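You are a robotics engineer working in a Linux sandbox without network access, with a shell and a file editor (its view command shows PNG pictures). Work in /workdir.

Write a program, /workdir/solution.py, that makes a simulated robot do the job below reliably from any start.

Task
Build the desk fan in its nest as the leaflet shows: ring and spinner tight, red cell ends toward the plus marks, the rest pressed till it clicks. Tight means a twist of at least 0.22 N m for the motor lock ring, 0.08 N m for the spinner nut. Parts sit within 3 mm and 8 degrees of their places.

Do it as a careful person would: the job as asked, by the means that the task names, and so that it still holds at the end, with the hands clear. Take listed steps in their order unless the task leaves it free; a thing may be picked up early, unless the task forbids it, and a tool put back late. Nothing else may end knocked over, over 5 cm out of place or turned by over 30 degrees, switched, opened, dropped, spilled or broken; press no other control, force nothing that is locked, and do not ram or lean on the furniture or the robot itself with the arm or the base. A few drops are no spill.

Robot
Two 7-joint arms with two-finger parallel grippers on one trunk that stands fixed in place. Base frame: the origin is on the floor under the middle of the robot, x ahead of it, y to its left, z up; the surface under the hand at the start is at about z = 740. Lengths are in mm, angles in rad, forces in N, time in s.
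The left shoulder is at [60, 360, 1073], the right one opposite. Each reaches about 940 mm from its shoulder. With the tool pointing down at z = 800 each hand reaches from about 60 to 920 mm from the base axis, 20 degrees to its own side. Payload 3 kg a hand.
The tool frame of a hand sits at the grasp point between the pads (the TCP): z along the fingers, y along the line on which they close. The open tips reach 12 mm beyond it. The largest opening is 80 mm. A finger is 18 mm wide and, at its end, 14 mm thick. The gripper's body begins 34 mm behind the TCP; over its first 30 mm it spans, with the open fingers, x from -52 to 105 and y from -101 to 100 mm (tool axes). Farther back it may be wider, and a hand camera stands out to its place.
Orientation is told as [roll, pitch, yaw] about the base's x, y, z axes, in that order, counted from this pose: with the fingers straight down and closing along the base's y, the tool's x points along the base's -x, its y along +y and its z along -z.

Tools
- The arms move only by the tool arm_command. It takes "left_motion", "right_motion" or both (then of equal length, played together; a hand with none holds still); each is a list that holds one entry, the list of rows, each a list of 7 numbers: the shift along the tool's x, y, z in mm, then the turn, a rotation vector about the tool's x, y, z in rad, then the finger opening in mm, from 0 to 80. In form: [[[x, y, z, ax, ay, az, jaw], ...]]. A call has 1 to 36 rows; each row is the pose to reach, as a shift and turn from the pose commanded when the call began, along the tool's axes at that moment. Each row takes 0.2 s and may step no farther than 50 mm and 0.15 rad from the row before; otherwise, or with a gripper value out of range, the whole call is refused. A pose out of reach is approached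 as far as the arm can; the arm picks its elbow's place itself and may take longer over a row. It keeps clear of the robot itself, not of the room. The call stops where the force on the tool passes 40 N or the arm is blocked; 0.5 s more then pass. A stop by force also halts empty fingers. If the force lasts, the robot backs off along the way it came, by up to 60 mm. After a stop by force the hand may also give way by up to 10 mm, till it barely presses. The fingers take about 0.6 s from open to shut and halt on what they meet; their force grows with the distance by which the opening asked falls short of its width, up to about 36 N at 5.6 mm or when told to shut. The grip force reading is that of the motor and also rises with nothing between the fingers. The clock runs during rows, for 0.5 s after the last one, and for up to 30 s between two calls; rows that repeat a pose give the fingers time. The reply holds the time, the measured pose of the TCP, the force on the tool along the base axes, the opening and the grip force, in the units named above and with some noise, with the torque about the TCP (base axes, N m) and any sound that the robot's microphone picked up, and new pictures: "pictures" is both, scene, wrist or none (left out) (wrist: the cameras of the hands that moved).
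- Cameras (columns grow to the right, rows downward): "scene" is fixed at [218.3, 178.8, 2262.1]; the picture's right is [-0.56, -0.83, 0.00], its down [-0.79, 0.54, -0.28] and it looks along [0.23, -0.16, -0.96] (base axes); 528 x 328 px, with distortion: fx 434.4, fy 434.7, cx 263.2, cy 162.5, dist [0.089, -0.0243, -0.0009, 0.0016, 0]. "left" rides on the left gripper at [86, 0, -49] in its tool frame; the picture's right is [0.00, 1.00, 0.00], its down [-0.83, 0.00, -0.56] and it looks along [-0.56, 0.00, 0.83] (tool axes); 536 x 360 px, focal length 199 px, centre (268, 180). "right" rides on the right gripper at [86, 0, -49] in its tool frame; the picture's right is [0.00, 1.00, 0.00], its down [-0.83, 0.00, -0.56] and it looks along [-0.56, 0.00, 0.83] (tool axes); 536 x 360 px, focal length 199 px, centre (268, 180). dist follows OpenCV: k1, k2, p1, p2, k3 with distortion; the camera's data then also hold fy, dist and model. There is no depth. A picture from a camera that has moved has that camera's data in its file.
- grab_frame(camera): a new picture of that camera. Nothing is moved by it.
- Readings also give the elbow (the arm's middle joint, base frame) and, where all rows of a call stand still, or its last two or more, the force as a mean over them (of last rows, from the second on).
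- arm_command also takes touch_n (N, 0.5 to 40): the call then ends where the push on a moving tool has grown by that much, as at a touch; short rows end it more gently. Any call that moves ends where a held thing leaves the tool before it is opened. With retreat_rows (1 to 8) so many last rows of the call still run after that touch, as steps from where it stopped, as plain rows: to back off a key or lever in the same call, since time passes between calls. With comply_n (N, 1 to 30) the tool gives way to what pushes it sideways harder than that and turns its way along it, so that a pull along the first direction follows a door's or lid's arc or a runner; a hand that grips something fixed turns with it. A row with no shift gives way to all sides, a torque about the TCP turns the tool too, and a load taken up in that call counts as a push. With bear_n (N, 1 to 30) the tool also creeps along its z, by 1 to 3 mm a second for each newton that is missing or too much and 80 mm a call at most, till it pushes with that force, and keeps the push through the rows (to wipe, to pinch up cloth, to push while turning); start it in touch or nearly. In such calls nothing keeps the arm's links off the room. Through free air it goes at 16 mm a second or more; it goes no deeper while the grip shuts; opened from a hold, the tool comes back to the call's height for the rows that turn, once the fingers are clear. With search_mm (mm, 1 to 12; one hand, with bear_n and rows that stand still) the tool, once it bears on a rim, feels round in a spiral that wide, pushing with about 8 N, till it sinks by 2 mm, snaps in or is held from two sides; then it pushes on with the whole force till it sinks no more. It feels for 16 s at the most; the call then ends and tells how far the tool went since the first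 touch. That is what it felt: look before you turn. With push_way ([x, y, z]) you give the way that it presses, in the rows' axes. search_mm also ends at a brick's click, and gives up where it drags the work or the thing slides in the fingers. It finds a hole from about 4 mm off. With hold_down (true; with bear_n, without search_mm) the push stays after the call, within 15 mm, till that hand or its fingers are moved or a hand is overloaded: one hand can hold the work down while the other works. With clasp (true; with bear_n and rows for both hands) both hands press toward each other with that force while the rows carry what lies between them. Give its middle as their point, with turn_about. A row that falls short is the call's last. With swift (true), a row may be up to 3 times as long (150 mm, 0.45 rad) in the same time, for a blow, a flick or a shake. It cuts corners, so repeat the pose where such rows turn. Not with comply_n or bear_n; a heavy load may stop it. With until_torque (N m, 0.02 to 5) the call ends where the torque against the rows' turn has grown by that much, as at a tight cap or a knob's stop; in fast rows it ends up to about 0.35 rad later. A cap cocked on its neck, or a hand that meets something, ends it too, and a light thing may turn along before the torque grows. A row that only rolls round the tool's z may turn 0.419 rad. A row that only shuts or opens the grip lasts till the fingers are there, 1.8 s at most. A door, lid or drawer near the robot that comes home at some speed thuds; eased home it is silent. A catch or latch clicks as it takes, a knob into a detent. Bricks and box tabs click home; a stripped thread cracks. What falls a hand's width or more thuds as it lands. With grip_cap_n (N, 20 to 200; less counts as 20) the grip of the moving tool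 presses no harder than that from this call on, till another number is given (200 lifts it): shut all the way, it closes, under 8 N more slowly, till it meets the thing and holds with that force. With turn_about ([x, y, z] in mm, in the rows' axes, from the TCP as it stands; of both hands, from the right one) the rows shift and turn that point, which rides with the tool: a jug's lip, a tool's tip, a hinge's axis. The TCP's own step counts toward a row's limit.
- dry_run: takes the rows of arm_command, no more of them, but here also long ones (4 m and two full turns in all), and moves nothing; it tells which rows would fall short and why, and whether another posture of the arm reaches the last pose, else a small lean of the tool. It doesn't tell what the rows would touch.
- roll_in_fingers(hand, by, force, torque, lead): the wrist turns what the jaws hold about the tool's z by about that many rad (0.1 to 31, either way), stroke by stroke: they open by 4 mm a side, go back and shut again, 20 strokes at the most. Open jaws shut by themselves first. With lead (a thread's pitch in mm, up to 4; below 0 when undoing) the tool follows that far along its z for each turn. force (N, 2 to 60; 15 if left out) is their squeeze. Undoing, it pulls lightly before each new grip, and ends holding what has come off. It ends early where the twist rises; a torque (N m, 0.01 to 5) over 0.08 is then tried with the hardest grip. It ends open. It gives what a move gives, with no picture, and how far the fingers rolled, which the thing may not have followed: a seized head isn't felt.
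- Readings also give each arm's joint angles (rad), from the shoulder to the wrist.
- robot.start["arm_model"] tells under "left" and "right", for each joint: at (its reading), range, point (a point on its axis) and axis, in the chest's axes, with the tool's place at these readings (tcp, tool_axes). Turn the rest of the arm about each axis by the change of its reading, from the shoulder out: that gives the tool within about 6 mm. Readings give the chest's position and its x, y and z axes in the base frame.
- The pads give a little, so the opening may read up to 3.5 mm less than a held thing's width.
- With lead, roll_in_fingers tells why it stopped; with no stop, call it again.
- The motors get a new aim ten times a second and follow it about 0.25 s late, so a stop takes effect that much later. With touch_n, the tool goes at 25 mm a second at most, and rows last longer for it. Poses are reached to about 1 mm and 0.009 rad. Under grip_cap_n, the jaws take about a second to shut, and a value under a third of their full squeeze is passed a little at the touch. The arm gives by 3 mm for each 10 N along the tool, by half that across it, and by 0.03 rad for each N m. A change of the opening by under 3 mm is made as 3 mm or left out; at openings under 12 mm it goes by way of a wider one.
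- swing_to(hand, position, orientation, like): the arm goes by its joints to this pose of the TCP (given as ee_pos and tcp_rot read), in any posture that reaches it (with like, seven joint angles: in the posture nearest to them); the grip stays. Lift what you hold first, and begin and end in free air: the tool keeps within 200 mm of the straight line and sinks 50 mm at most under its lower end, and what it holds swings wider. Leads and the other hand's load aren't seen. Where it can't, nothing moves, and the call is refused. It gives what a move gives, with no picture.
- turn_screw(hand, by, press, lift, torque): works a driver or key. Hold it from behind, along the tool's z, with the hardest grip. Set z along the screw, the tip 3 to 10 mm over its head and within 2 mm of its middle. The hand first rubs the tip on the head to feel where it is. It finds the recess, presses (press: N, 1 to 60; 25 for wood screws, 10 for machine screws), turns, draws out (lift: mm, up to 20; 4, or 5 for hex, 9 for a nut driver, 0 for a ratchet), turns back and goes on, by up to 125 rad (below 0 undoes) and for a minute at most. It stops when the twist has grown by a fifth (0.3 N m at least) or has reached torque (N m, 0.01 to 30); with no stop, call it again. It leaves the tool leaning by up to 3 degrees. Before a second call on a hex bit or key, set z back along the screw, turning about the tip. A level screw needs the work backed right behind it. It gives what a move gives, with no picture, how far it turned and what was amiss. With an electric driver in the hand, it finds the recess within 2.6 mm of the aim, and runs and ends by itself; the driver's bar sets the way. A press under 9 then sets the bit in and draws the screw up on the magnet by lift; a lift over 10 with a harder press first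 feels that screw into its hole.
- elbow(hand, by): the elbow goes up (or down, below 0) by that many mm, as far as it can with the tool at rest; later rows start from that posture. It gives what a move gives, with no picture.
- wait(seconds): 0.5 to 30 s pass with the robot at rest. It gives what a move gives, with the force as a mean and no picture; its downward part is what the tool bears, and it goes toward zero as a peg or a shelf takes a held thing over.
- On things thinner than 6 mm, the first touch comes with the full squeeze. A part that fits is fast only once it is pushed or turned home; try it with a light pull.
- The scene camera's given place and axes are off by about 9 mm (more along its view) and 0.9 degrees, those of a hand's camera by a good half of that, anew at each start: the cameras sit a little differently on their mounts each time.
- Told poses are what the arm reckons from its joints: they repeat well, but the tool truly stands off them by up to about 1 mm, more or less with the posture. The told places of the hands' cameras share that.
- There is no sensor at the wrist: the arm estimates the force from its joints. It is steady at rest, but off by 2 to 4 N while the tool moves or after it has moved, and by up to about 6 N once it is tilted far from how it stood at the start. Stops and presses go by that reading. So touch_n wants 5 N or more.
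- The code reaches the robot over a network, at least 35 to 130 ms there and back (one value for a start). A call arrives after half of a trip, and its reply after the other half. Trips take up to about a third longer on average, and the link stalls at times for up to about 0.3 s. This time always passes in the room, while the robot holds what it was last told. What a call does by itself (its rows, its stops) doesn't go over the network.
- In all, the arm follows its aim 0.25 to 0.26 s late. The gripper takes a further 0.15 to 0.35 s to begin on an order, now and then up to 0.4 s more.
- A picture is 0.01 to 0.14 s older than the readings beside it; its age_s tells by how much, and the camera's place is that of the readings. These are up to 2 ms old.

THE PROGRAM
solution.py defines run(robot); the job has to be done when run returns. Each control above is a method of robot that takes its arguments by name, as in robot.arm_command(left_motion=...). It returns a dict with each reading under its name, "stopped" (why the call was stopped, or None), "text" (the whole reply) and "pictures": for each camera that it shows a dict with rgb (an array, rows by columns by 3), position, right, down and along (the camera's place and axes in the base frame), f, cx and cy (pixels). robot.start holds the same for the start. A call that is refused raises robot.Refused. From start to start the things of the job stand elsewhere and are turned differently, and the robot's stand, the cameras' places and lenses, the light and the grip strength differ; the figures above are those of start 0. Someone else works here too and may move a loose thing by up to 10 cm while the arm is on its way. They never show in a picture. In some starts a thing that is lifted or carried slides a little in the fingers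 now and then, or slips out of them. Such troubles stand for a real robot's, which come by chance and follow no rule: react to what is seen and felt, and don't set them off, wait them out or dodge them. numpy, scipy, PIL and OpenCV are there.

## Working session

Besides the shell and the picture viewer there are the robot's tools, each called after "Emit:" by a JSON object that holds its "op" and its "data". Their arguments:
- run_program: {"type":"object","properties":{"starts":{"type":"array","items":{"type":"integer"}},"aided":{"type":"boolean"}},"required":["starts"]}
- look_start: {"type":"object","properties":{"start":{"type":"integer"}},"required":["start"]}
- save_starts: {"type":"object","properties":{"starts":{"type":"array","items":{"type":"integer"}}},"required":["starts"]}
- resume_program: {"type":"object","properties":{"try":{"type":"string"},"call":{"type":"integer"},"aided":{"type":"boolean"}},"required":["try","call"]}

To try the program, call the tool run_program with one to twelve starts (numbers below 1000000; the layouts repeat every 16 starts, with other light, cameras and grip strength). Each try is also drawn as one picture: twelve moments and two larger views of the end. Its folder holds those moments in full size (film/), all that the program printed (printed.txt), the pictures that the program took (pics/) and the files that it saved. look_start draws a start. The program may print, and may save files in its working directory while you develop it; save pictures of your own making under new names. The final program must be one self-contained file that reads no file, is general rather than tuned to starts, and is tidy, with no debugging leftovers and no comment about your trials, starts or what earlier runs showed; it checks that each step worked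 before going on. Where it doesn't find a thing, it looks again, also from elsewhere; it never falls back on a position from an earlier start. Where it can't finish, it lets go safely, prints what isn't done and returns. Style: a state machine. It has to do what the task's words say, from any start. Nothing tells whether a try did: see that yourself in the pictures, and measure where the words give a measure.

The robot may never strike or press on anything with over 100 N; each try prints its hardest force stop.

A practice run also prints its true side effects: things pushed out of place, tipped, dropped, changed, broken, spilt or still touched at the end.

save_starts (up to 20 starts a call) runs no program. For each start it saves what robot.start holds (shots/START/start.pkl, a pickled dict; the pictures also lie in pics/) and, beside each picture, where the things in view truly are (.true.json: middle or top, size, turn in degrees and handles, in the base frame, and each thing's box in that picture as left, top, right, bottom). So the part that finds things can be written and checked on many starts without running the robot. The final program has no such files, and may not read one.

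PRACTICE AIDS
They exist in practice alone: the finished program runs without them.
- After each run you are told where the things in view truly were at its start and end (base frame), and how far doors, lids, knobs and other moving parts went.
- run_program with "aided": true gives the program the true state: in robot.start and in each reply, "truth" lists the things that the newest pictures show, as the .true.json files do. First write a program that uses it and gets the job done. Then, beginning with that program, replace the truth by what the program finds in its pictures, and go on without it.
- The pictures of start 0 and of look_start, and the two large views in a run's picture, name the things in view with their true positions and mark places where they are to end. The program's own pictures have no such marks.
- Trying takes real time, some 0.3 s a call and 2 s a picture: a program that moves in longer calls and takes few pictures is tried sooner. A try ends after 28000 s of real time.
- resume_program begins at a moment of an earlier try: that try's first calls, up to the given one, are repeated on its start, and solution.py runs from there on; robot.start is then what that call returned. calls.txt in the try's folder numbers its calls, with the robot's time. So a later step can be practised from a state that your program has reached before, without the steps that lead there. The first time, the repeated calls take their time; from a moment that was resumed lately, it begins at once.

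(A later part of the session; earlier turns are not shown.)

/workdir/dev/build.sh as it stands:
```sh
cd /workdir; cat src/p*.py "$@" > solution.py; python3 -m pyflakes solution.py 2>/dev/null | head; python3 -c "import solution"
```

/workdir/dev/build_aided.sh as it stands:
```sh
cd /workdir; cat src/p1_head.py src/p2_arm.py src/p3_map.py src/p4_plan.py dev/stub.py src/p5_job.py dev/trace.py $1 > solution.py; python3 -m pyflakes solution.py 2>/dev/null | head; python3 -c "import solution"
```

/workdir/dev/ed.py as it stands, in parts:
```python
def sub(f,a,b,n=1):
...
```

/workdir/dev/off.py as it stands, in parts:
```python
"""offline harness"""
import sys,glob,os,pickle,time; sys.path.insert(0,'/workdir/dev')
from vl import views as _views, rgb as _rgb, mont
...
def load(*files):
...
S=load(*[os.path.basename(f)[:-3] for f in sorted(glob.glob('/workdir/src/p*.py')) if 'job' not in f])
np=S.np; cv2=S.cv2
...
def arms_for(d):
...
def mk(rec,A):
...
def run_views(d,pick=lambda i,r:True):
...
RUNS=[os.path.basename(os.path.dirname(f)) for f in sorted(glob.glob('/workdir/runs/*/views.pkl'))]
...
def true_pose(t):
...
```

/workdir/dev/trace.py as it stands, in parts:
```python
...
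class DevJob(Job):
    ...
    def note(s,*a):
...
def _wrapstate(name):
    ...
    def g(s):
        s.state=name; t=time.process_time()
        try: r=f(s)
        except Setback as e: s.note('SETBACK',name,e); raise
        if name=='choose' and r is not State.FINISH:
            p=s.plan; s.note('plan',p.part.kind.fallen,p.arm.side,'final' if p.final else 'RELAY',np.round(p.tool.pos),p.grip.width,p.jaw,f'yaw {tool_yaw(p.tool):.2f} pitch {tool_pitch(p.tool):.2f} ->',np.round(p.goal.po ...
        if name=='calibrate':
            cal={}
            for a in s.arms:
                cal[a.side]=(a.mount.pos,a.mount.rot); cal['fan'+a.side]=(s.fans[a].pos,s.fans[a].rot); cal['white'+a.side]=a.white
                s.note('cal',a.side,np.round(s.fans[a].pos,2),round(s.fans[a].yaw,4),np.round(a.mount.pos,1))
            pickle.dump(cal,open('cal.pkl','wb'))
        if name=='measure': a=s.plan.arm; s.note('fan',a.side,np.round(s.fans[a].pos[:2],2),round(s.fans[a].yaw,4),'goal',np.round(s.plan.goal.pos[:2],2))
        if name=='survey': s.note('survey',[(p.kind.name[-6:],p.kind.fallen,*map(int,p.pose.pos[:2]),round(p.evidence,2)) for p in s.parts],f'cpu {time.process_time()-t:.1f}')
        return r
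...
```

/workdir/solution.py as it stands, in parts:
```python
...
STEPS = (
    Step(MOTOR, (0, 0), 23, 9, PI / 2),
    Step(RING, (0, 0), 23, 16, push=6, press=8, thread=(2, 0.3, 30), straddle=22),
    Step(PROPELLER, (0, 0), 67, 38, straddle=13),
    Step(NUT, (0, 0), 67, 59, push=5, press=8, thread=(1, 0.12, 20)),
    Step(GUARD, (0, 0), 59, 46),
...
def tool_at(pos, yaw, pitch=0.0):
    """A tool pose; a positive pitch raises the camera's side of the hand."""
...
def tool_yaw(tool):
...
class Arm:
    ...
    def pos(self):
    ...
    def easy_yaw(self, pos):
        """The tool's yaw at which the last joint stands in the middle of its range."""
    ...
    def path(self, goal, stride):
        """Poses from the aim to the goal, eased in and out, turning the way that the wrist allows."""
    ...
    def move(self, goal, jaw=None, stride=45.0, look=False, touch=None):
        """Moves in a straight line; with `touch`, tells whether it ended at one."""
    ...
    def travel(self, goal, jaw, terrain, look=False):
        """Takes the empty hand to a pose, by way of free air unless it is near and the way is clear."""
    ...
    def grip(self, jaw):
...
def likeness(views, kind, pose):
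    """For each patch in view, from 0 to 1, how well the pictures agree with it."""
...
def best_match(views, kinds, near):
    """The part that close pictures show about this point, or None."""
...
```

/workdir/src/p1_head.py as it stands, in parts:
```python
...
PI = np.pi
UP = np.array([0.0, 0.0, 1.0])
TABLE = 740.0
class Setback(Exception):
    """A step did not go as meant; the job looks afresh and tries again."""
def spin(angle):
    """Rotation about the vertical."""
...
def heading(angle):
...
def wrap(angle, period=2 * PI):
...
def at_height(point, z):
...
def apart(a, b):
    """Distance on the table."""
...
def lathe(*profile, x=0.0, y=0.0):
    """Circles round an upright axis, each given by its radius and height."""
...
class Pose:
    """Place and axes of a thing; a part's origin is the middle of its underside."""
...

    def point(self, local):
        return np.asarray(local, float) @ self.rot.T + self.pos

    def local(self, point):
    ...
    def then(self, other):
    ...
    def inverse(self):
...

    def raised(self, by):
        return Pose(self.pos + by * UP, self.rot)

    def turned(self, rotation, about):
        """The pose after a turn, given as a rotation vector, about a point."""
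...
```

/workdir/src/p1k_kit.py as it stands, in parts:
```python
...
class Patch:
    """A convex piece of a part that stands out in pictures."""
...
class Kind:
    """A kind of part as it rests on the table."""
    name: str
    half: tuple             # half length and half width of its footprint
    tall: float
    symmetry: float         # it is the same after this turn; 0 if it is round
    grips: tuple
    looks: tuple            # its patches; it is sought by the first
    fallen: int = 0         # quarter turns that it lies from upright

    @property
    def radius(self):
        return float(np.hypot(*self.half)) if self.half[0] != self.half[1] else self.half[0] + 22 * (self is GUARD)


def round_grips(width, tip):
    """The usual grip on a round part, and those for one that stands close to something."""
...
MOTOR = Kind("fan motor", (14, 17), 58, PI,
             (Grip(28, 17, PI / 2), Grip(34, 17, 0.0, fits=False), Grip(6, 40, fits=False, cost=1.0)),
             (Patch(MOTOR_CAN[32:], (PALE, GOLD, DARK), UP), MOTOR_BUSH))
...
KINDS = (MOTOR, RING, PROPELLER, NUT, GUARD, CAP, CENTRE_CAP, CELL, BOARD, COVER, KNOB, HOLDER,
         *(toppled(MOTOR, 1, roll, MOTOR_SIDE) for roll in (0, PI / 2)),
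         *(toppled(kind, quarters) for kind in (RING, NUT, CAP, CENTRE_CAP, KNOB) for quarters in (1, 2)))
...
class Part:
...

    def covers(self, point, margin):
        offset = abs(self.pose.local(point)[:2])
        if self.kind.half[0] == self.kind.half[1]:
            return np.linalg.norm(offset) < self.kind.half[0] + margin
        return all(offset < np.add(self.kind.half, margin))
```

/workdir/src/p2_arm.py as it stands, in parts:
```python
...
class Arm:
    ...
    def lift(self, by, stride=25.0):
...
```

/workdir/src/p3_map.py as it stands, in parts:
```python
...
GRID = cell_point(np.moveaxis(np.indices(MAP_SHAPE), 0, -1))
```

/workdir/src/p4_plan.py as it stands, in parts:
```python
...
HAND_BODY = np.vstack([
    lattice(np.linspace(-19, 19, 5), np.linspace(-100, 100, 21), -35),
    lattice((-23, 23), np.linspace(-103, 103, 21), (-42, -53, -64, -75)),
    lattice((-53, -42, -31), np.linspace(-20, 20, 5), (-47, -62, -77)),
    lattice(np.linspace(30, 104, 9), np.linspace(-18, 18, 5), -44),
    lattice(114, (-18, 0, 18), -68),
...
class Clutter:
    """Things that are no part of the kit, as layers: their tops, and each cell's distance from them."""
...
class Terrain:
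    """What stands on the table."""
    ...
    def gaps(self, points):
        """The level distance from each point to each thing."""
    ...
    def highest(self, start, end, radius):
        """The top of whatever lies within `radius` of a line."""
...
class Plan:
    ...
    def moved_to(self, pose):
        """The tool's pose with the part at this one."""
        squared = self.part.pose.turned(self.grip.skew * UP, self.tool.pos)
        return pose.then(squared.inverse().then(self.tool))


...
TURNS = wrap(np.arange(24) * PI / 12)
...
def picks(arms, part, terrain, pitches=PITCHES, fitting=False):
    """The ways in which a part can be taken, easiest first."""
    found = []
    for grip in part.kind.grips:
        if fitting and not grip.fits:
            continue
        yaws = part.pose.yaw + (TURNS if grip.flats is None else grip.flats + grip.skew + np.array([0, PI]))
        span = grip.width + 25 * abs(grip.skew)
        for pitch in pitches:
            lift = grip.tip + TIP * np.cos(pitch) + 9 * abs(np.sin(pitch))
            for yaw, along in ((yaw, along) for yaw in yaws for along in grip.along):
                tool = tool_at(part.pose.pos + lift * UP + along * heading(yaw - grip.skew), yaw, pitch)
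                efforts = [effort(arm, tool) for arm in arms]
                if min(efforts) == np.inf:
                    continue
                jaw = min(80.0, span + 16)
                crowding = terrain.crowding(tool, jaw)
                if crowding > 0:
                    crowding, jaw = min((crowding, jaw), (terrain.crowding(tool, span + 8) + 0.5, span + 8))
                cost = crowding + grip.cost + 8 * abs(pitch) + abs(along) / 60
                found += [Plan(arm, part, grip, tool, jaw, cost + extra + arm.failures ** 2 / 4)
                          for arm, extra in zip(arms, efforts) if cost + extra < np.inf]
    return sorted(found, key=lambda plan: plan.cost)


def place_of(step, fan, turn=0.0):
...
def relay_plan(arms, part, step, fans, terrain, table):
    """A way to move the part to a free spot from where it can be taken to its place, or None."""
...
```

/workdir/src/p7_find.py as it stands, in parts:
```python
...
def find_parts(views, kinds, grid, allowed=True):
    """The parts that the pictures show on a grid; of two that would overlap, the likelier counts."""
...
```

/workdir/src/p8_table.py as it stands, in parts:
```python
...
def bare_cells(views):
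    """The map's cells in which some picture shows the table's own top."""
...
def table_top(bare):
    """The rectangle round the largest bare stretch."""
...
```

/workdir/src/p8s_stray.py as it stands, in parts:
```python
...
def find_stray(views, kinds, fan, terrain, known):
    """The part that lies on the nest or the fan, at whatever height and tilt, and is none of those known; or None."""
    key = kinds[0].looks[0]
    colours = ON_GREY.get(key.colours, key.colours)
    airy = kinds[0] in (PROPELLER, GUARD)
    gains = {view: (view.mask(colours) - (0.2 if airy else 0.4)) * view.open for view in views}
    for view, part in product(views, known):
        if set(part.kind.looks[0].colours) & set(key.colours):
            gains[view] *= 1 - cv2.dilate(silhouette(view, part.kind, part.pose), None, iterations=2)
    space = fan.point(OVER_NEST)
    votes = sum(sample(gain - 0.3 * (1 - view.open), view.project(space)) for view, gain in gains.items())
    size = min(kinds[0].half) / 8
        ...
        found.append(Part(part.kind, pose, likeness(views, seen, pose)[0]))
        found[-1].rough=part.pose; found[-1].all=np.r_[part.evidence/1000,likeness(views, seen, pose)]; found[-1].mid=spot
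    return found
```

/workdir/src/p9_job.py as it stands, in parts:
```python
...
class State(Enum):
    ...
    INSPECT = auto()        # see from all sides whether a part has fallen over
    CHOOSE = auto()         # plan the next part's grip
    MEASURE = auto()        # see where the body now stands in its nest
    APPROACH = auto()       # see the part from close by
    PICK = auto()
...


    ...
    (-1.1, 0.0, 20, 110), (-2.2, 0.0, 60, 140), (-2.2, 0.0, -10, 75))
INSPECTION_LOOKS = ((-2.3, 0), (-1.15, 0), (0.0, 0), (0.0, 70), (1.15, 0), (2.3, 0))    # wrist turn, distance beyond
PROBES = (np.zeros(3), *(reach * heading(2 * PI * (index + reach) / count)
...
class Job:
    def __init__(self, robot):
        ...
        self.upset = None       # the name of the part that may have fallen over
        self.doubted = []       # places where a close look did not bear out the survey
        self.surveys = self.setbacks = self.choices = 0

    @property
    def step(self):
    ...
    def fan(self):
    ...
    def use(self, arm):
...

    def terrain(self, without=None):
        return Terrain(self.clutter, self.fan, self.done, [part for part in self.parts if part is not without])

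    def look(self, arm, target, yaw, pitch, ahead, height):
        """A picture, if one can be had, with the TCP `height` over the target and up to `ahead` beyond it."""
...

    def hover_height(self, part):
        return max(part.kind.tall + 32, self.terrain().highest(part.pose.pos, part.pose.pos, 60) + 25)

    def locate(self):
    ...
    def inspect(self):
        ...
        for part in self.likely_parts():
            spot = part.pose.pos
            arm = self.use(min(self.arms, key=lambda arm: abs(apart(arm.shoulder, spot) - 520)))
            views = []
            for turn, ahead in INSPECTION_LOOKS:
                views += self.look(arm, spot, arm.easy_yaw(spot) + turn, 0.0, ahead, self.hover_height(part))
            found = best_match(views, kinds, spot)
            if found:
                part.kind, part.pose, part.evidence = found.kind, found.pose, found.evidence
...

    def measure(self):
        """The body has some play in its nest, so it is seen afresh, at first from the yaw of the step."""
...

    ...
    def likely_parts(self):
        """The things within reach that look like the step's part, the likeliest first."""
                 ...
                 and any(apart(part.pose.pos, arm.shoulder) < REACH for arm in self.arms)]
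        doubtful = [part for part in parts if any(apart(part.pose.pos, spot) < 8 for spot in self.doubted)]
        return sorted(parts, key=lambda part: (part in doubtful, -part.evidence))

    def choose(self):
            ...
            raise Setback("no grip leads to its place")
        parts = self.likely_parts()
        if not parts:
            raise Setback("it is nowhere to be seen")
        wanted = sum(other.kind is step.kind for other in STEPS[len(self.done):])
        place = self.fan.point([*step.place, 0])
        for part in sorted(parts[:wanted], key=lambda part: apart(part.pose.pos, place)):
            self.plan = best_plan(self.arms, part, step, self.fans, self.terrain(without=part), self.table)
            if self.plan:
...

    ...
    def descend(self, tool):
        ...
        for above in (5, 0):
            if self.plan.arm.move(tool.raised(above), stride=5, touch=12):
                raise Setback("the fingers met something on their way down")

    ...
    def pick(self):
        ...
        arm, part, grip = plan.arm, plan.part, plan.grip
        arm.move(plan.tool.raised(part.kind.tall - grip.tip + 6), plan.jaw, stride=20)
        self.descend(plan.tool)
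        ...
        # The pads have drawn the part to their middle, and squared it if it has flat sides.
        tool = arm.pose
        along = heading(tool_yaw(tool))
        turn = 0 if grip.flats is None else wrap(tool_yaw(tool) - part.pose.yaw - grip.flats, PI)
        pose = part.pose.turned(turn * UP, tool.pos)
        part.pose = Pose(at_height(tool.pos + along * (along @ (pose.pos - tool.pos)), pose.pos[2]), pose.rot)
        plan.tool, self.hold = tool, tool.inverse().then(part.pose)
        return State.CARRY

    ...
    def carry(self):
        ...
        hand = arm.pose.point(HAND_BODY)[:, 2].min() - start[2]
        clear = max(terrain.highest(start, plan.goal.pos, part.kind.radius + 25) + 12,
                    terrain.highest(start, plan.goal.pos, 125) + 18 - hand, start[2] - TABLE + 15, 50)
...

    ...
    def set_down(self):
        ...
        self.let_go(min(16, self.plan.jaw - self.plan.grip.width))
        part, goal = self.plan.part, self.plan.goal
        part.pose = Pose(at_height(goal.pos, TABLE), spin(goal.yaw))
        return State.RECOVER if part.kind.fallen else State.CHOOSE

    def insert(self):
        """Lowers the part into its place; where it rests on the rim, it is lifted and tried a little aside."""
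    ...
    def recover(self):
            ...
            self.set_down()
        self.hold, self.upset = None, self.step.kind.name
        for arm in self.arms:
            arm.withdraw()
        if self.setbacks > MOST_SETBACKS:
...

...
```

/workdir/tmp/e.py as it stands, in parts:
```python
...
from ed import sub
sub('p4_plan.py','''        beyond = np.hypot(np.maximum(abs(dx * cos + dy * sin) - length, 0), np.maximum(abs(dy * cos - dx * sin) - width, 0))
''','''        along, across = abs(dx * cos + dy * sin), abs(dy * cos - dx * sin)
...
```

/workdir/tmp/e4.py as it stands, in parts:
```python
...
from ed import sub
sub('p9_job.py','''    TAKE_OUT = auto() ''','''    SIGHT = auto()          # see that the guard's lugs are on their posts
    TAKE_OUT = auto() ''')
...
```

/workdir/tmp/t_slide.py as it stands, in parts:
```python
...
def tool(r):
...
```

```bash
cd /workdir && cat > tmp/e1.py <<'EOF'
import sys; sys.path.insert(0,'/workdir/dev')
from ed import sub
sub('p1_head.py','''    def raised(self, by):
        return Pose(self.pos + by * UP, self.rot)''','''    def raised(self, by, way=UP):
        return Pose(self.pos + by * way, self.rot)''')
sub('p1_head.py','''    def point(self, local):''','''    @property
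    def up(self):
        return self.rot[:, 2]

    def point(self, local):''')
sub('p4_plan.py','''        yaws = part.pose.yaw + (TURNS if grip.flats is None else grip.flats + grip.skew + np.array([0, PI]))''',
'''        yaws = TURNS if grip.flats is None else grip.flats + grip.skew + np.array([0, PI])''')
sub('p4_plan.py','''                tool = tool_at(part.pose.pos + lift * UP + along * heading(yaw - grip.skew), yaw, pitch)''',
'''                tool = part.pose.then(tool_at(lift * UP + along * heading(yaw - grip.skew), yaw, pitch))''')
sub('p4_plan.py','''        squared = self.part.pose.turned(self.grip.skew * UP, self.tool.pos)''',
'''        squared = self.part.pose.turned(self.grip.skew * self.part.pose.up, self.tool.pos)''')
sub('p8s_stray.py','''        found[-1].rough=part.pose; found[-1].all=np.r_[part.evidence/1000,likeness(views, seen, pose)]; found[-1].mid=spot
    return found''','''    return max((part for part in found if part.evidence > 0.3), key=lambda part: part.evidence, default=None)

''')
J='p9_job.py'
sub(J,'''    CHOOSE = auto()         # plan the next part's grip
''','''    CHOOSE = auto()         # plan the next part's grip
    SEARCH = auto()         # seek a missing part on the nest and the fan
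''')
sub(J,'''        self.doubted = []  ''','''        self.astray = False     # whether that part may lie on the nest
        self.doubted = []  ''')
sub(J,'''    def terrain(self, without=None):
        return Terrain(self.clutter, self.fan, self.done, [part for part in self.parts if part is not without])
''','''    def terrain(self, without=None, hollow=False):
        return Terrain(self.clutter, self.fan, self.done, [part for part in self.parts if part is not without], hollow)
''')
sub(J,'''    def hover_height(self, part):
        return max(part.kind.tall + 32, self.terrain().highest(part.pose.pos, part.pose.pos, 60) + 25)
''','''    def look_round(self, spot, height):
        arm = self.use(min(self.arms, key=lambda arm: abs(apart(arm.shoulder, spot) - 520)))
        return [view for turn, ahead in ROUND_LOOKS
                for view in self.look(arm, at_height(spot, TABLE), arm.easy_yaw(spot) + turn, 0.0, ahead, height)]

    def hover_height(self, part):
        top = part.pose.pos[2] - TABLE + part.kind.tall + part.droop
        return max(top + 32, self.terrain().highest(part.pose.pos, part.pose.pos, 60) + 25)
''')
sub(J,'''INSPECTION_LOOKS = ((-2.3, 0), (-1.15, 0), (0.0, 0), (0.0, 70), (1.15, 0), (2.3, 0))    # wrist turn, distance beyond''',
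'''ROUND_LOOKS = ((-2.3, 0), (-1.15, 0), (0.0, 0), (0.0, 70), (1.15, 0), (2.3, 0))     # wrist turn, distance beyond''')
sub(J,'''            spot = part.pose.pos
            arm = self.use(min(self.arms, key=lambda arm: abs(apart(arm.shoulder, spot) - 520)))
            views = []
            for turn, ahead in INSPECTION_LOOKS:
                views += self.look(arm, spot, arm.easy_yaw(spot) + turn, 0.0, ahead, self.hover_height(part))
            found = best_match(views, kinds, spot)
''','''            found = best_match(self.look_round(part.pose.pos, self.hover_height(part)), kinds, part.pose.pos)
''')
sub(J,'''    def measure(self):''','''    def search(self):
        """A part that is found there is seen from ever closer, and then taken back to the table."""
        self.astray = False
        kinds = [kind for kind in KINDS if kind.name == self.step.kind.name]
        loose = [part for part in self.parts if part.kind not in kinds or self.lies_free(part)]
        known = loose + [Part(step.kind, place_of(step, self.fan)) for step in self.done]
        terrain = Terrain(self.clutter, self.fan, self.done, loose, hollow=True)
        spot, height, views = self.fan.point([-45, 0, 0]), 175, []
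        for index in range(4):
            views += self.look_round(spot, height)
            part = find_stray(views, kinds, self.fan, terrain, known)
            if part is None:
                break
            if index and apart(part.pose.pos, spot) < 25 and part.evidence > 0.42:
                self.parts = [*loose, part]
                self.plan = plan = relay_plan(self.arms, part, self.step, self.fans, terrain, self.table)
                if plan is None:
                    raise Setback("it lies on the nest, where no hand can take it")
                hover = plan.tool.raised(part.kind.tall - plan.grip.tip + 25, part.pose.up)
                self.use(plan.arm).travel(hover, plan.jaw, terrain)
                return State.PICK
            spot, height = part.pose.pos, self.hover_height(part)
        return State.CHOOSE

    def measure(self):''')
sub(J,'''        doubtful = [part for part in parts if any(apart(part.pose.pos, spot) < 8 for spot in self.doubted)]
        return sorted(parts, key=lambda part: (part in doubtful, -part.evidence))
''','''        return sorted(parts, key=lambda part: (self.doubtful(part), -part.evidence))

    def doubtful(self, part):
        return any(apart(part.pose.pos, spot) < 8 for spot in self.doubted)

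    def lies_free(self, part):
        """Whether a part is known to lie on the table, and not partly on the nest."""
        nest = Terrain(Clutter(), self.fan, self.done, [])
        return nest.gaps(part.pose.point(part.kind.looks[0].corners)).all() and not self.doubtful(part)
''')
sub(J,'''        parts = self.likely_parts()
        if not parts:
            raise Setback("it is nowhere to be seen")
        wanted = sum(other.kind is step.kind for other in STEPS[len(self.done):])
''','''        parts = self.likely_parts()
        wanted = sum(other.kind is step.kind for other in STEPS[len(self.done):])
        if self.astray and sum(map(self.lies_free, parts)) < wanted:
            return State.SEARCH
        if not parts:
            raise Setback("it is nowhere to be seen")
''')
sub(J,'''            if self.plan.arm.move(tool.raised(above), stride=5, touch=12):''','''            if self.plan.arm.move(tool.raised(above, self.plan.part.pose.up), stride=5, touch=12):''')
sub(J,'''        arm.move(plan.tool.raised(part.kind.tall - grip.tip + 6), plan.jaw, stride=20)''','''        arm.move(plan.tool.raised(part.kind.tall - grip.tip + 6, part.pose.up), plan.jaw, stride=20)''')
sub(J,'''        tool = arm.pose
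        along = heading(tool_yaw(tool))
        turn = 0 if grip.flats is None else wrap(tool_yaw(tool) - part.pose.yaw - grip.flats, PI)
        pose = part.pose.turned(turn * UP, tool.pos)
        part.pose = Pose(at_height(tool.pos + along * (along @ (pose.pos - tool.pos)), pose.pos[2]), pose.rot)
        plan.tool, self.hold = tool, tool.inverse().then(part.pose)
''','''        tool = part.pose.inverse().then(arm.pose)
        along = heading(tool_yaw(tool))
        turn = spin(0 if grip.flats is None else wrap(tool_yaw(tool) - grip.flats, PI))
        part.pose = part.pose.then(Pose(at_height(tool.pos - along * (along @ turn @ tool.pos), 0), turn))
        plan.tool, self.hold = arm.pose, arm.pose.inverse().then(part.pose)
''')
sub(J,'''part.kind.radius + 25) + 12,''','''part.kind.radius + 25) + 12 + part.droop,''')
sub(J,'''        part, goal = self.plan.part, self.plan.goal
        part.pose = Pose(at_height(goal.pos, TABLE), spin(goal.yaw))
        return State.RECOVER if part.kind.fallen else State.CHOOSE
''','''        part, goal = self.plan.part, self.plan.goal
        upright = not part.kind.fallen and abs(part.pose.pos[2] - TABLE) < 0.1
        part.pose = Pose(at_height(goal.pos, TABLE), spin(goal.yaw))
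        return State.CHOOSE if upright else State.RECOVER
''')
sub(J,'''        self.setbacks = self.choices = 0
        for arm''','''        self.setbacks = self.choices = 0
        self.astray = False
        for arm''')
sub(J,'''        self.hold, self.upset = None, self.step.kind.name
''','''        self.hold, self.upset = None, self.step.kind.name
        self.astray = self.step.kind is not MOTOR       # the motor's grey does not stand out from the nest's
''')
sub('p1k_kit.py','''    def covers(self, point, margin):''','''    @property
    def droop(self):
        """How far its rim hangs below its middle."""
        return self.kind.radius * np.linalg.norm(self.pose.up[:2])

    def covers(self, point, margin):''')
EOF
python3 tmp/e1.py && tail -c 300 src/p8s_stray.py | cat -A | tail -5; sh dev/build.sh; cp tmp/clean_034.py /tmp/keep.py; awk 'length>120' solution.py; cat tmp/t_g3.py; cat dev/off.py
```

```text
        pose = align(views, seen, part.pose, np.eye(3), np.eye(3))$
        found.append(Part(part.kind, pose, likeness(views, seen, pose)[0]))$
    return max((part for part in found if part.evidence > 0.3), key=lambda part: part.evidence, default=None)$
$
$
import sys,json; sys.path.insert(0,'/workdir/dev')
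from off import *
from collections import defaultdict
names=sys.argv[1:]
D=defaultdict(list); AR={}
for d,n,t,r0,r1 in pickle.load(open('/workdir/tmp/close2.pkl','rb')):
    if names and not any(k in n for k in names): continue
    A=AR.get(d) or AR.setdefault(d,arms_for(d)); V=[mk(r0,A),mk(r1,A)]; k=KIND[n]; tp=true_pose(t)
    t0=time.process_time(); p=S.best_match(V,[k],r0['part'][0]); t0=time.process_time()-t0
    if p is None: print(d,n,'None'); continue
    sy=np.degrees(S.wrap(S.Pose(*r0['part']).yaw-tp.yaw,k.symmetry)) if k.symmetry else 0
    dy=np.degrees(S.wrap(p.pose.yaw-tp.yaw,k.symmetry)) if k.symmetry else 0
    D[n].append((dy,sy,S.apart(p.pose.pos,tp.pos),p.evidence,t0,d))
for n,R in D.items():
    X=np.array([r[:5] for r in R]); print(n,len(R),'close yaw',np.round(np.percentile(X[:,0],[0,10,50,90,100]),1),'survey yaw',np.round(np.percentile(X[:,1],[0,10,50,90,100]),1),'pos',np.round(np.percentile(X[:,2],[50,90,100]),1),'ev',np.round(np.percentile(X[:,3],[0,50]),2),'cpu',round(X[:,4].mean(),2))
    for r in R:
        if abs(r[0])>2: print('    ',r[5],np.round(r[:4],1))
"""offline harness"""
import sys,glob,os,pickle,time; sys.path.insert(0,'/workdir/dev')
from vl import views as _views, rgb as _rgb, mont
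import types
def load(*files):
    m=types.ModuleType('S'); sys.modules['S']=m
    exec(compile(''.join(open('/workdir/src/'+f+'.py').read() for f in files),'S','exec'),m.__dict__); return m
S=load(*[os.path.basename(f)[:-3] for f in sorted(glob.glob('/workdir/src/p*.py')) if 'job' not in f])
np=S.np; cv2=S.cv2
class FakeLink: pass
def arms_for(d):
    l=FakeLink(); l.reply=pickle.load(open('/workdir/shots/0/start.pkl','rb'))
    A={h:S.Arm(l,h) for h in('left','right')}
    f=f'/workdir/runs/{d}/cal.pkl'; cal=pickle.load(open(f,'rb')) if os.path.exists(f) else {}
    for h,a in A.items(): a.mount=S.Pose(*cal[h]) if h in cal else S.Pose(np.zeros(3),np.eye(3))
    for h,a in A.items(): a.white=cal.get('white'+h,np.ones(3,np.float32))
    return A
def mk(rec,A):
    a=A[rec['hand']]; a.link.reply=dict(rec,pictures={rec['hand']:dict(rec['pic'],rgb=_rgb(rec))})
    v=S.View(a); v.tag=rec['tag']; v.truth=rec.get('truth',[]); v.rec=rec; return v
def run_views(d,pick=lambda i,r:True):
    A=arms_for(d); return A,[mk(r,A) for i,r in enumerate(_views(d)) if pick(i,r)]
RUNS=[os.path.basename(os.path.dirname(f)) for f in sorted(glob.glob('/workdir/runs/*/views.pkl'))]

PAL=dict(SOOT=(40,40,40),WHITE=(255,255,230),MINT=(180,255,200),BLACK=(0,0,0),GREEN=(0,90,0),TEAL=(0,255,230),SKY=(130,190,255),BLUE=(0,0,255),PINK=(255,140,200),RED=(255,0,0),ORANGE=(255,140,0),GOLD=(255,255,0),DARK=(70,70,70),PALE=(255,255,255))
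def labels(v):
    im=np.zeros(v.rgb.shape,np.uint8); im[:]=(120,0,120)
    for c in S.Colour: im[v.mask((c,))>0]=PAL[c.name]
    im[v.open==0]//=2
    return im
def true_pose(t):
    R=S.spin(np.radians(t['yaw'])); z=t['foot_top_z'][0]
    return S.Pose(np.array([t['centre'][0],t['centre'][1],740. if abs(z-740)<1.5 else z])-(R@[3.5,0.3,0] if 'propeller' in t['name'] else 0),R)
KIND={k.name:k for k in S.KINDS if not k.fallen}
def overlay(v,kind,pose,half=None,size=330):
    p=pose.point([0,0,kind.tall/2]); c=v.project(p); half=half or max(max(kind.half)*1.35,kind.tall*0.6)+3
    s=half*199/max(v.camera.local(p)[2],30); k=size/2/s
    im=cv2.warpAffine(v.rgb.astype(np.uint8),np.array([[1/k,0,c[0]-s],[0,1/k,c[1]-s]]),(size,size),flags=cv2.INTER_CUBIC|cv2.WARP_INVERSE_MAP)
    im=(255*(im/255.)**0.75).astype(np.uint8)
    for patch in kind.looks:
        _,px,n=S.outline(v,patch,pose)
        for q in px: cv2.circle(im,tuple(np.rint((q-c+s)*k*8).astype(int)),8,(255,255,0) if patch.colours else (255,0,0),-1,cv2.LINE_AA,3)
    return im

_ARMS={}
def close_pairs(name=None):
    for d,n,t,r0,r1 in pickle.load(open('/workdir/tmp/close.pkl','rb')):
        if name and n!=name: continue
        A=_ARMS.setdefault(d,None) or arms_for(d); _ARMS[d]=A
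        yield d,n,true_pose(t),[mk(r0,A),mk(r1,A)]
```

```bash
cd /workdir && cp tmp/clean_034.py solution.py; python3 tmp/t_g3.py propeller | head -20; ls tmp/*.py | tr '\n' ' '; ls tmp/*.pkl; ls runs | tail -30 | tr '\n' ' '
```

```text
025_start101 fan propeller None
028_start115 fan propeller None
029_start126 fan propeller None
fan propeller 55 close yaw [0. 0. 0. 0. 0.] survey yaw [0. 0. 0. 0. 0.] pos [1.6 2.5 4.3] ev [1.14 1.19] cpu 0.06
tmp/cal.py tmp/clean_034.py tmp/dd.py tmp/dropdata.py tmp/e.py tmp/e1.py tmp/e2.py tmp/e3.py tmp/e4.py tmp/exp1.py tmp/exp_settle.py tmp/hand.py tmp/inj.py tmp/lay.py tmp/mkclose.py tmp/mkstray.py tmp/o.py tmp/o2.py tmp/o3.py tmp/o4.py tmp/p5.py tmp/plantest.py tmp/showdrop.py tmp/t_c.py tmp/t_c2.py tmp/t_cal.py tmp/t_cand.py tmp/t_cap.py tmp/t_col.py tmp/t_col2.py tmp/t_cov.py tmp/t_cv2.py tmp/t_cv3.py tmp/t_delta.py tmp/t_drop.py tmp/t_ev.py tmp/t_fall.py tmp/t_fall2.py tmp/t_fall3.py tmp/t_fit.py tmp/t_ft.py tmp/t_g.py tmp/t_g2.py tmp/t_g3.py tmp/t_g4.py tmp/t_i.py tmp/t_i2.py tmp/t_lab.py tmp/t_lay.py tmp/t_m.py tmp/t_map.py tmp/t_p.py tmp/t_p7.py tmp/t_plan.py tmp/t_q.py tmp/t_ref.py tmp/t_s.py tmp/t_sh.py tmp/t_slide.py tmp/t_slide2.py tmp/t_stray.py tmp/t_stray2.py tmp/t_stress.py tmp/t_sv.py tmp/t_thr.py tmp/t_top.py tmp/t_white.py tmp/close.pkl
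tmp/close2.pkl
tmp/col.pkl
tmp/fall.pkl
tmp/lay_0.pkl
tmp/lay_1.pkl
tmp/lay_10.pkl
tmp/lay_11.pkl
tmp/lay_12.pkl
tmp/lay_13.pkl
tmp/lay_14.pkl
tmp/lay_15.pkl
tmp/lay_2.pkl
tmp/lay_3.pkl
tmp/lay_4.pkl
tmp/lay_5.pkl
tmp/lay_6.pkl
tmp/lay_7.pkl
tmp/lay_8.pkl
tmp/lay_9.pkl
tmp/stray.pkl
033_start159 033_start160 033_start161 033_start162 033_start163 033_start164 034_start200 034_start201 034_start202 034_start203 034_start204 034_start205 034_start206 034_start207 034_start208 034_start209 034_start210 034_start211 035_start1 035_start2 035_start4 035_start8 036_start0 036_start1 036_start10 036_start2 036_start3 036_start4 036_start7 036_start8 
```

```bash
cd /workdir && cat tmp/t_sv.py; cat > tmp/t_prop.py <<'EOF'
import sys; sys.path.insert(0,'/workdir/dev')
from off import *
from dataclasses import replace
new=S.PROPELLER; old=replace(new,looks=(S.Patch(S.lathe((59,11)),(S.SKY,S.MINT),edged=False),*new.looks[1:]))
AR={}
for d,n,t,r0,r1 in pickle.load(open('/workdir/tmp/close2.pkl','rb')):
    if 'propeller' not in n: continue
    A=AR.get(d) or AR.setdefault(d,arms_for(d)); V=[mk(r0,A),mk(r1,A)]
    a,b=[S.best_match(V,[k],r0['part'][0]) for k in (old,new)]
    print(d,a and round(a.evidence,2),b and round(b.evidence,2),a and b and round(S.apart(a.pose.pos,b.pose.pos),2), round(S.apart(r0['part'][0],true_pose(t).pos)))
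EOF
python3 tmp/t_prop.py | awk '{printf "%s | ", $0} NR%4==0{print ""}'
```

```text
import sys; sys.path.insert(0,'dev')
from off import *
d=sys.argv[1]
A,V=run_views(d,lambda i,r:i<8)
mont([v.rgb.astype(np.uint8) for v in V],[f'{v.arm.side} {np.round(v.tool.pos)}' for v in V],'tmp/a.png',cols=3,fx=1.2)
for t in {(t['name'],tuple(t['centre'])):t for v in V for t in v.truth}.values(): print(t)
025_start100 1.18 1.17 0.0 2 | 025_start101 None None None 2 | 025_start102 1.19 1.18 0.0 3 | 025_start103 1.18 1.18 0.02 0 | 
025_start104 1.19 1.19 0.0 1 | 025_start105 1.19 1.19 0.0 2 | 025_start106 1.2 1.2 0.01 2 | 025_start107 1.2 1.2 0.0 3 | 
025_start109 1.2 1.18 0.0 3 | 025_start110 1.2 1.19 0.0 2 | 025_start111 1.18 1.17 0.0 1 | 028_start112 1.18 1.18 0.02 3 | 
028_start113 1.22 1.22 0.0 1 | 028_start114 1.22 1.22 0.0 2 | 028_start115 None None None 2 | 028_start116 1.19 1.19 0.01 1 | 
028_start117 1.19 1.17 0.0 2 | 028_start118 1.18 1.17 0.68 2 | 028_start119 1.18 1.17 0.0 1 | 028_start120 1.19 1.19 0.0 1 | 
028_start121 1.18 1.18 0.05 2 | 028_start122 1.19 1.18 0.01 3 | 028_start123 1.2 1.2 0.0 2 | 029_start119 1.19 1.19 0.03 1 | 
029_start121 1.18 1.18 0.0 2 | 029_start122 1.19 1.18 0.01 3 | 029_start124 1.2 1.19 0.01 1 | 029_start125 1.21 1.21 0.0 1 | 
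029_start126 None None None 1 | 029_start127 1.16 1.15 0.03 2 | 029_start128 1.17 1.17 0.01 3 | 029_start129 1.2 1.2 0.02 2 | 
029_start130 1.19 1.19 0.0 1 | 029_start131 1.19 1.18 0.13 1 | 029_start132 1.14 1.14 0.0 3 | 030_start126 1.21 1.2 0.0 1 | 
030_start127 1.16 1.16 0.01 2 | 030_start133 1.2 1.18 0.0 2 | 030_start134 1.17 1.17 0.0 2 | 030_start135 1.2 1.19 0.0 4 | 
030_start136 1.2 1.2 0.01 2 | 030_start137 1.16 1.16 0.0 4 | 030_start138 1.21 1.2 0.0 5 | 030_start139 1.21 1.2 0.0 4 | 
030_start141 1.22 1.21 0.0 1 | 030_start142 1.2 1.19 0.01 0 | 031_start138 1.21 1.2 0.0 4 | 031_start140 1.18 1.18 0.01 1 | 
031_start143 1.19 1.19 0.0 0 | 031_start144 1.18 1.18 0.0 2 | 031_start145 1.22 1.21 0.0 2 | 031_start146 1.2 1.2 0.01 1 | 
031_start147 1.19 1.18 0.0 2 | 031_start148 1.19 1.19 0.07 3 | 031_start149 1.2 1.18 0.99 2 | 031_start150 1.19 1.18 0.0 5 | 
031_start151 1.18 1.18 0.0 3 | 031_start152 1.2 1.2 0.02 2 | 
```

```bash
cd /workdir && cat > tmp/t_prop2.py <<'EOF'
import sys; sys.path.insert(0,'/workdir/dev')
from off import *
from dataclasses import replace
cv2.setNumThreads(1)
new=S.PROPELLER; old=replace(new,looks=(S.Patch(S.lathe((59,11)),(S.SKY,S.MINT),edged=False),*new.looks[1:]))
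for d in [r for r in RUNS if r.startswith(sys.argv[1])]:
    A,V=run_views(d,lambda i,r:r['tag'].startswith('survey') and r['ndone']==0); V=V[:8]
    if not V: continue
    fan=S.Pose(*V[0].rec['fan'])
    out=[]
    for k in (old,new):
        bare=S.bare_cells(V); inner=S.ndimage.binary_erosion(S.table_top(bare),iterations=3)
        gaps=S.Terrain(S.Clutter(),fan,[],[]).gaps(S.GRID[::2,::2].reshape(-1,3)).min(axis=1)
        ok=(gaps>2).reshape(S.GRID[::2,::2].shape[:2]).repeat(2,axis=0).repeat(2,axis=1)
        P=S.find_parts(V,[k,S.GUARD,S.COVER],S.GRID,inner&ok)
        out.append([(*np.round(p.pose.pos[:2]).astype(int).tolist(),round(p.evidence,2)) for p in P if p.kind is k])
    print(d,*out,flush=True)
EOF
(python3 tmp/t_prop2.py 033 > tmp/o1.txt &) ; python3 tmp/t_prop2.py 031 > tmp/o2.txt; sleep 5; cat tmp/o1.txt tmp/o2.txt
```

```text
033_start153 [(607, -112, 1.21)] [(607, -112, 1.21)]
033_start154 [(769, -172, 1.24)] [(769, -172, 1.24)]
033_start155 [(864, -264, 1.26)] [(864, -264, 1.26)]
033_start156 [(643, -36, 1.01)] [(643, -36, 1.01)]
033_start157 [(752, -135, 1.21)] [(752, -135, 1.21)]
033_start158 [(846, -217, 1.26)] [(846, -217, 1.26)]
033_start159 [(575, -186, 1.23)] [(575, -186, 1.23)]
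033_start160 [(778, -308, 1.24)] [(778, -308, 1.24)]
033_start161 [(693, -89, 1.22)] [(693, -89, 1.22)]
033_start162 [(727, -146, 1.24)] [(727, -146, 1.24)]
033_start163 [(849, -241, 1.3)] [(849, -241, 1.3)]
033_start164 [(652, -247, 1.25)] [(652, -247, 1.25)]
031_start138 [(768, -168, 1.28)] [(768, -168, 1.28)]
031_start140 [(642, -35, 1.22)] [(642, -35, 1.22)]
031_start143 [(575, -188, 1.27)] [(575, -188, 1.27)]
031_start144 [(778, -308, 1.27)] [(778, -308, 1.27)]
031_start145 [(692, -86, 1.29)] [(692, -86, 1.29)]
031_start146 [(728, -145, 1.25)] [(728, -145, 1.25)]
031_start147 [(851, -239, 1.23)] [(851, -239, 1.23)]
031_start148 [(656, -250, 1.26)] [(656, -250, 1.26)]
031_start149 [(801, -157, 1.24)] [(801, -157, 1.24)]
031_start150 [(620, -108, 1.2)] [(620, -108, 1.2)]
031_start151 [(702, -29, 1.2)] [(702, -29, 1.2)]
031_start152 [(736, -110, 1.22)] [(736, -110, 1.22)]
```

```bash
cd /workdir && cat > tmp/dropinj.py <<'EOF'


# throwaway: let parts fall over the nest to practise the recovery
_carry=DevJob.carry
def setup(s):
    if hasattr(s,'rng'): return
    seed=int(abs(s.link.robot.start['pictures']['left']['rgb'].astype(int).sum()))
    s.rng=np.random.default_rng(seed)
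    s.mode=set(int(k) for k in s.rng.choice(POOL,NDROP,replace=False)); s.note('mode',s.mode)
def carry(s):
    setup(s)
    plan=s.plan; arm,part=plan.arm,plan.part; k=len(s.done)
    if not plan.final or k not in s.mode: return _carry(s)
    s.mode.discard(k)
    start=arm.pose.point(s.hold.pos); terrain=s.terrain(without=part)
    hand=arm.pose.point(HAND_BODY)[:,2].min()-start[2]
    clear=max(terrain.highest(start,plan.goal.pos,part.kind.radius+25)+12,terrain.highest(start,plan.goal.pos,125)+18-hand,start[2]-TABLE+15,50)
    arm.lift(TABLE+clear-start[2],stride=20)
    end=plan.goal.raised(TABLE+clear-plan.goal.pos[2]).then(s.hold.inverse())
    poses=arm.path(end,6); m=part.kind.radius*0.5
    def over(p):
        l=s.fan.local(p.point(s.hold.pos)); return -165-m<l[0]<74+m and abs(l[1])<115+m and apart(p.pos,end.pos)>15
    cand=[p for p in poses if over(p)] or poses[-1:]
    p=cand[s.rng.integers(len(cand))]
    arm.move(p,stride=35); s.note('DROP',part.kind.name,np.round(s.fan.local(p.point(s.hold.pos))))
    print('(test drop)',part.kind.name,np.round(s.fan.local(p.point(s.hold.pos))))
    s.hold=None; arm.grip(plan.grip.width+14)
    raise Setback('dropped for the test')
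DevJob.carry=carry
_fs=find_stray
def find_stray(views,kinds,fan,terrain,known):
    t0=time.process_time(); p=_fs(views,kinds,fan,terrain,known)
    ts=[(np.round(fan.local(t['centre'])).tolist(),t['tilt']) for t in JOB.link.reply.get('truth',[]) if t['name']==kinds[0].name]
    JOB.note('stray',len(views),p and (p.kind.fallen,np.round(fan.local(p.pose.point([0,0,p.kind.tall/2]))).tolist(),round(np.degrees(np.arccos(p.pose.up[2]))),round(p.evidence,2)),'truth',ts,f'cpu {time.process_time()-t0:.0f}')
    return p
_search=DevJob.search
def search(s):
    r=_search(s)
    if r is State.PICK:
        p=s.plan; s.note('strayplan',p.arm.side,np.round(p.tool.pos),p.grip.width,p.jaw,f'lean {np.degrees(np.arccos(-p.tool.rot[2,2])):.0f} ->',np.round(p.goal.pos),f'cost {p.cost:.1f}')
        print('(stray found)')
    return r
DevJob.search=search
POOL=[1,2,3,4,6,9,10,11,12,13,14]; NDROP=4
EOF
sed -i "s/if name=='choose' and r is not State.FINISH:/if name=='choose' and r not in (State.FINISH,State.SEARCH):/" dev/trace.py
sh dev/build.sh dev/trace.py tmp/dropinj.py
```

```text
(no output)
```

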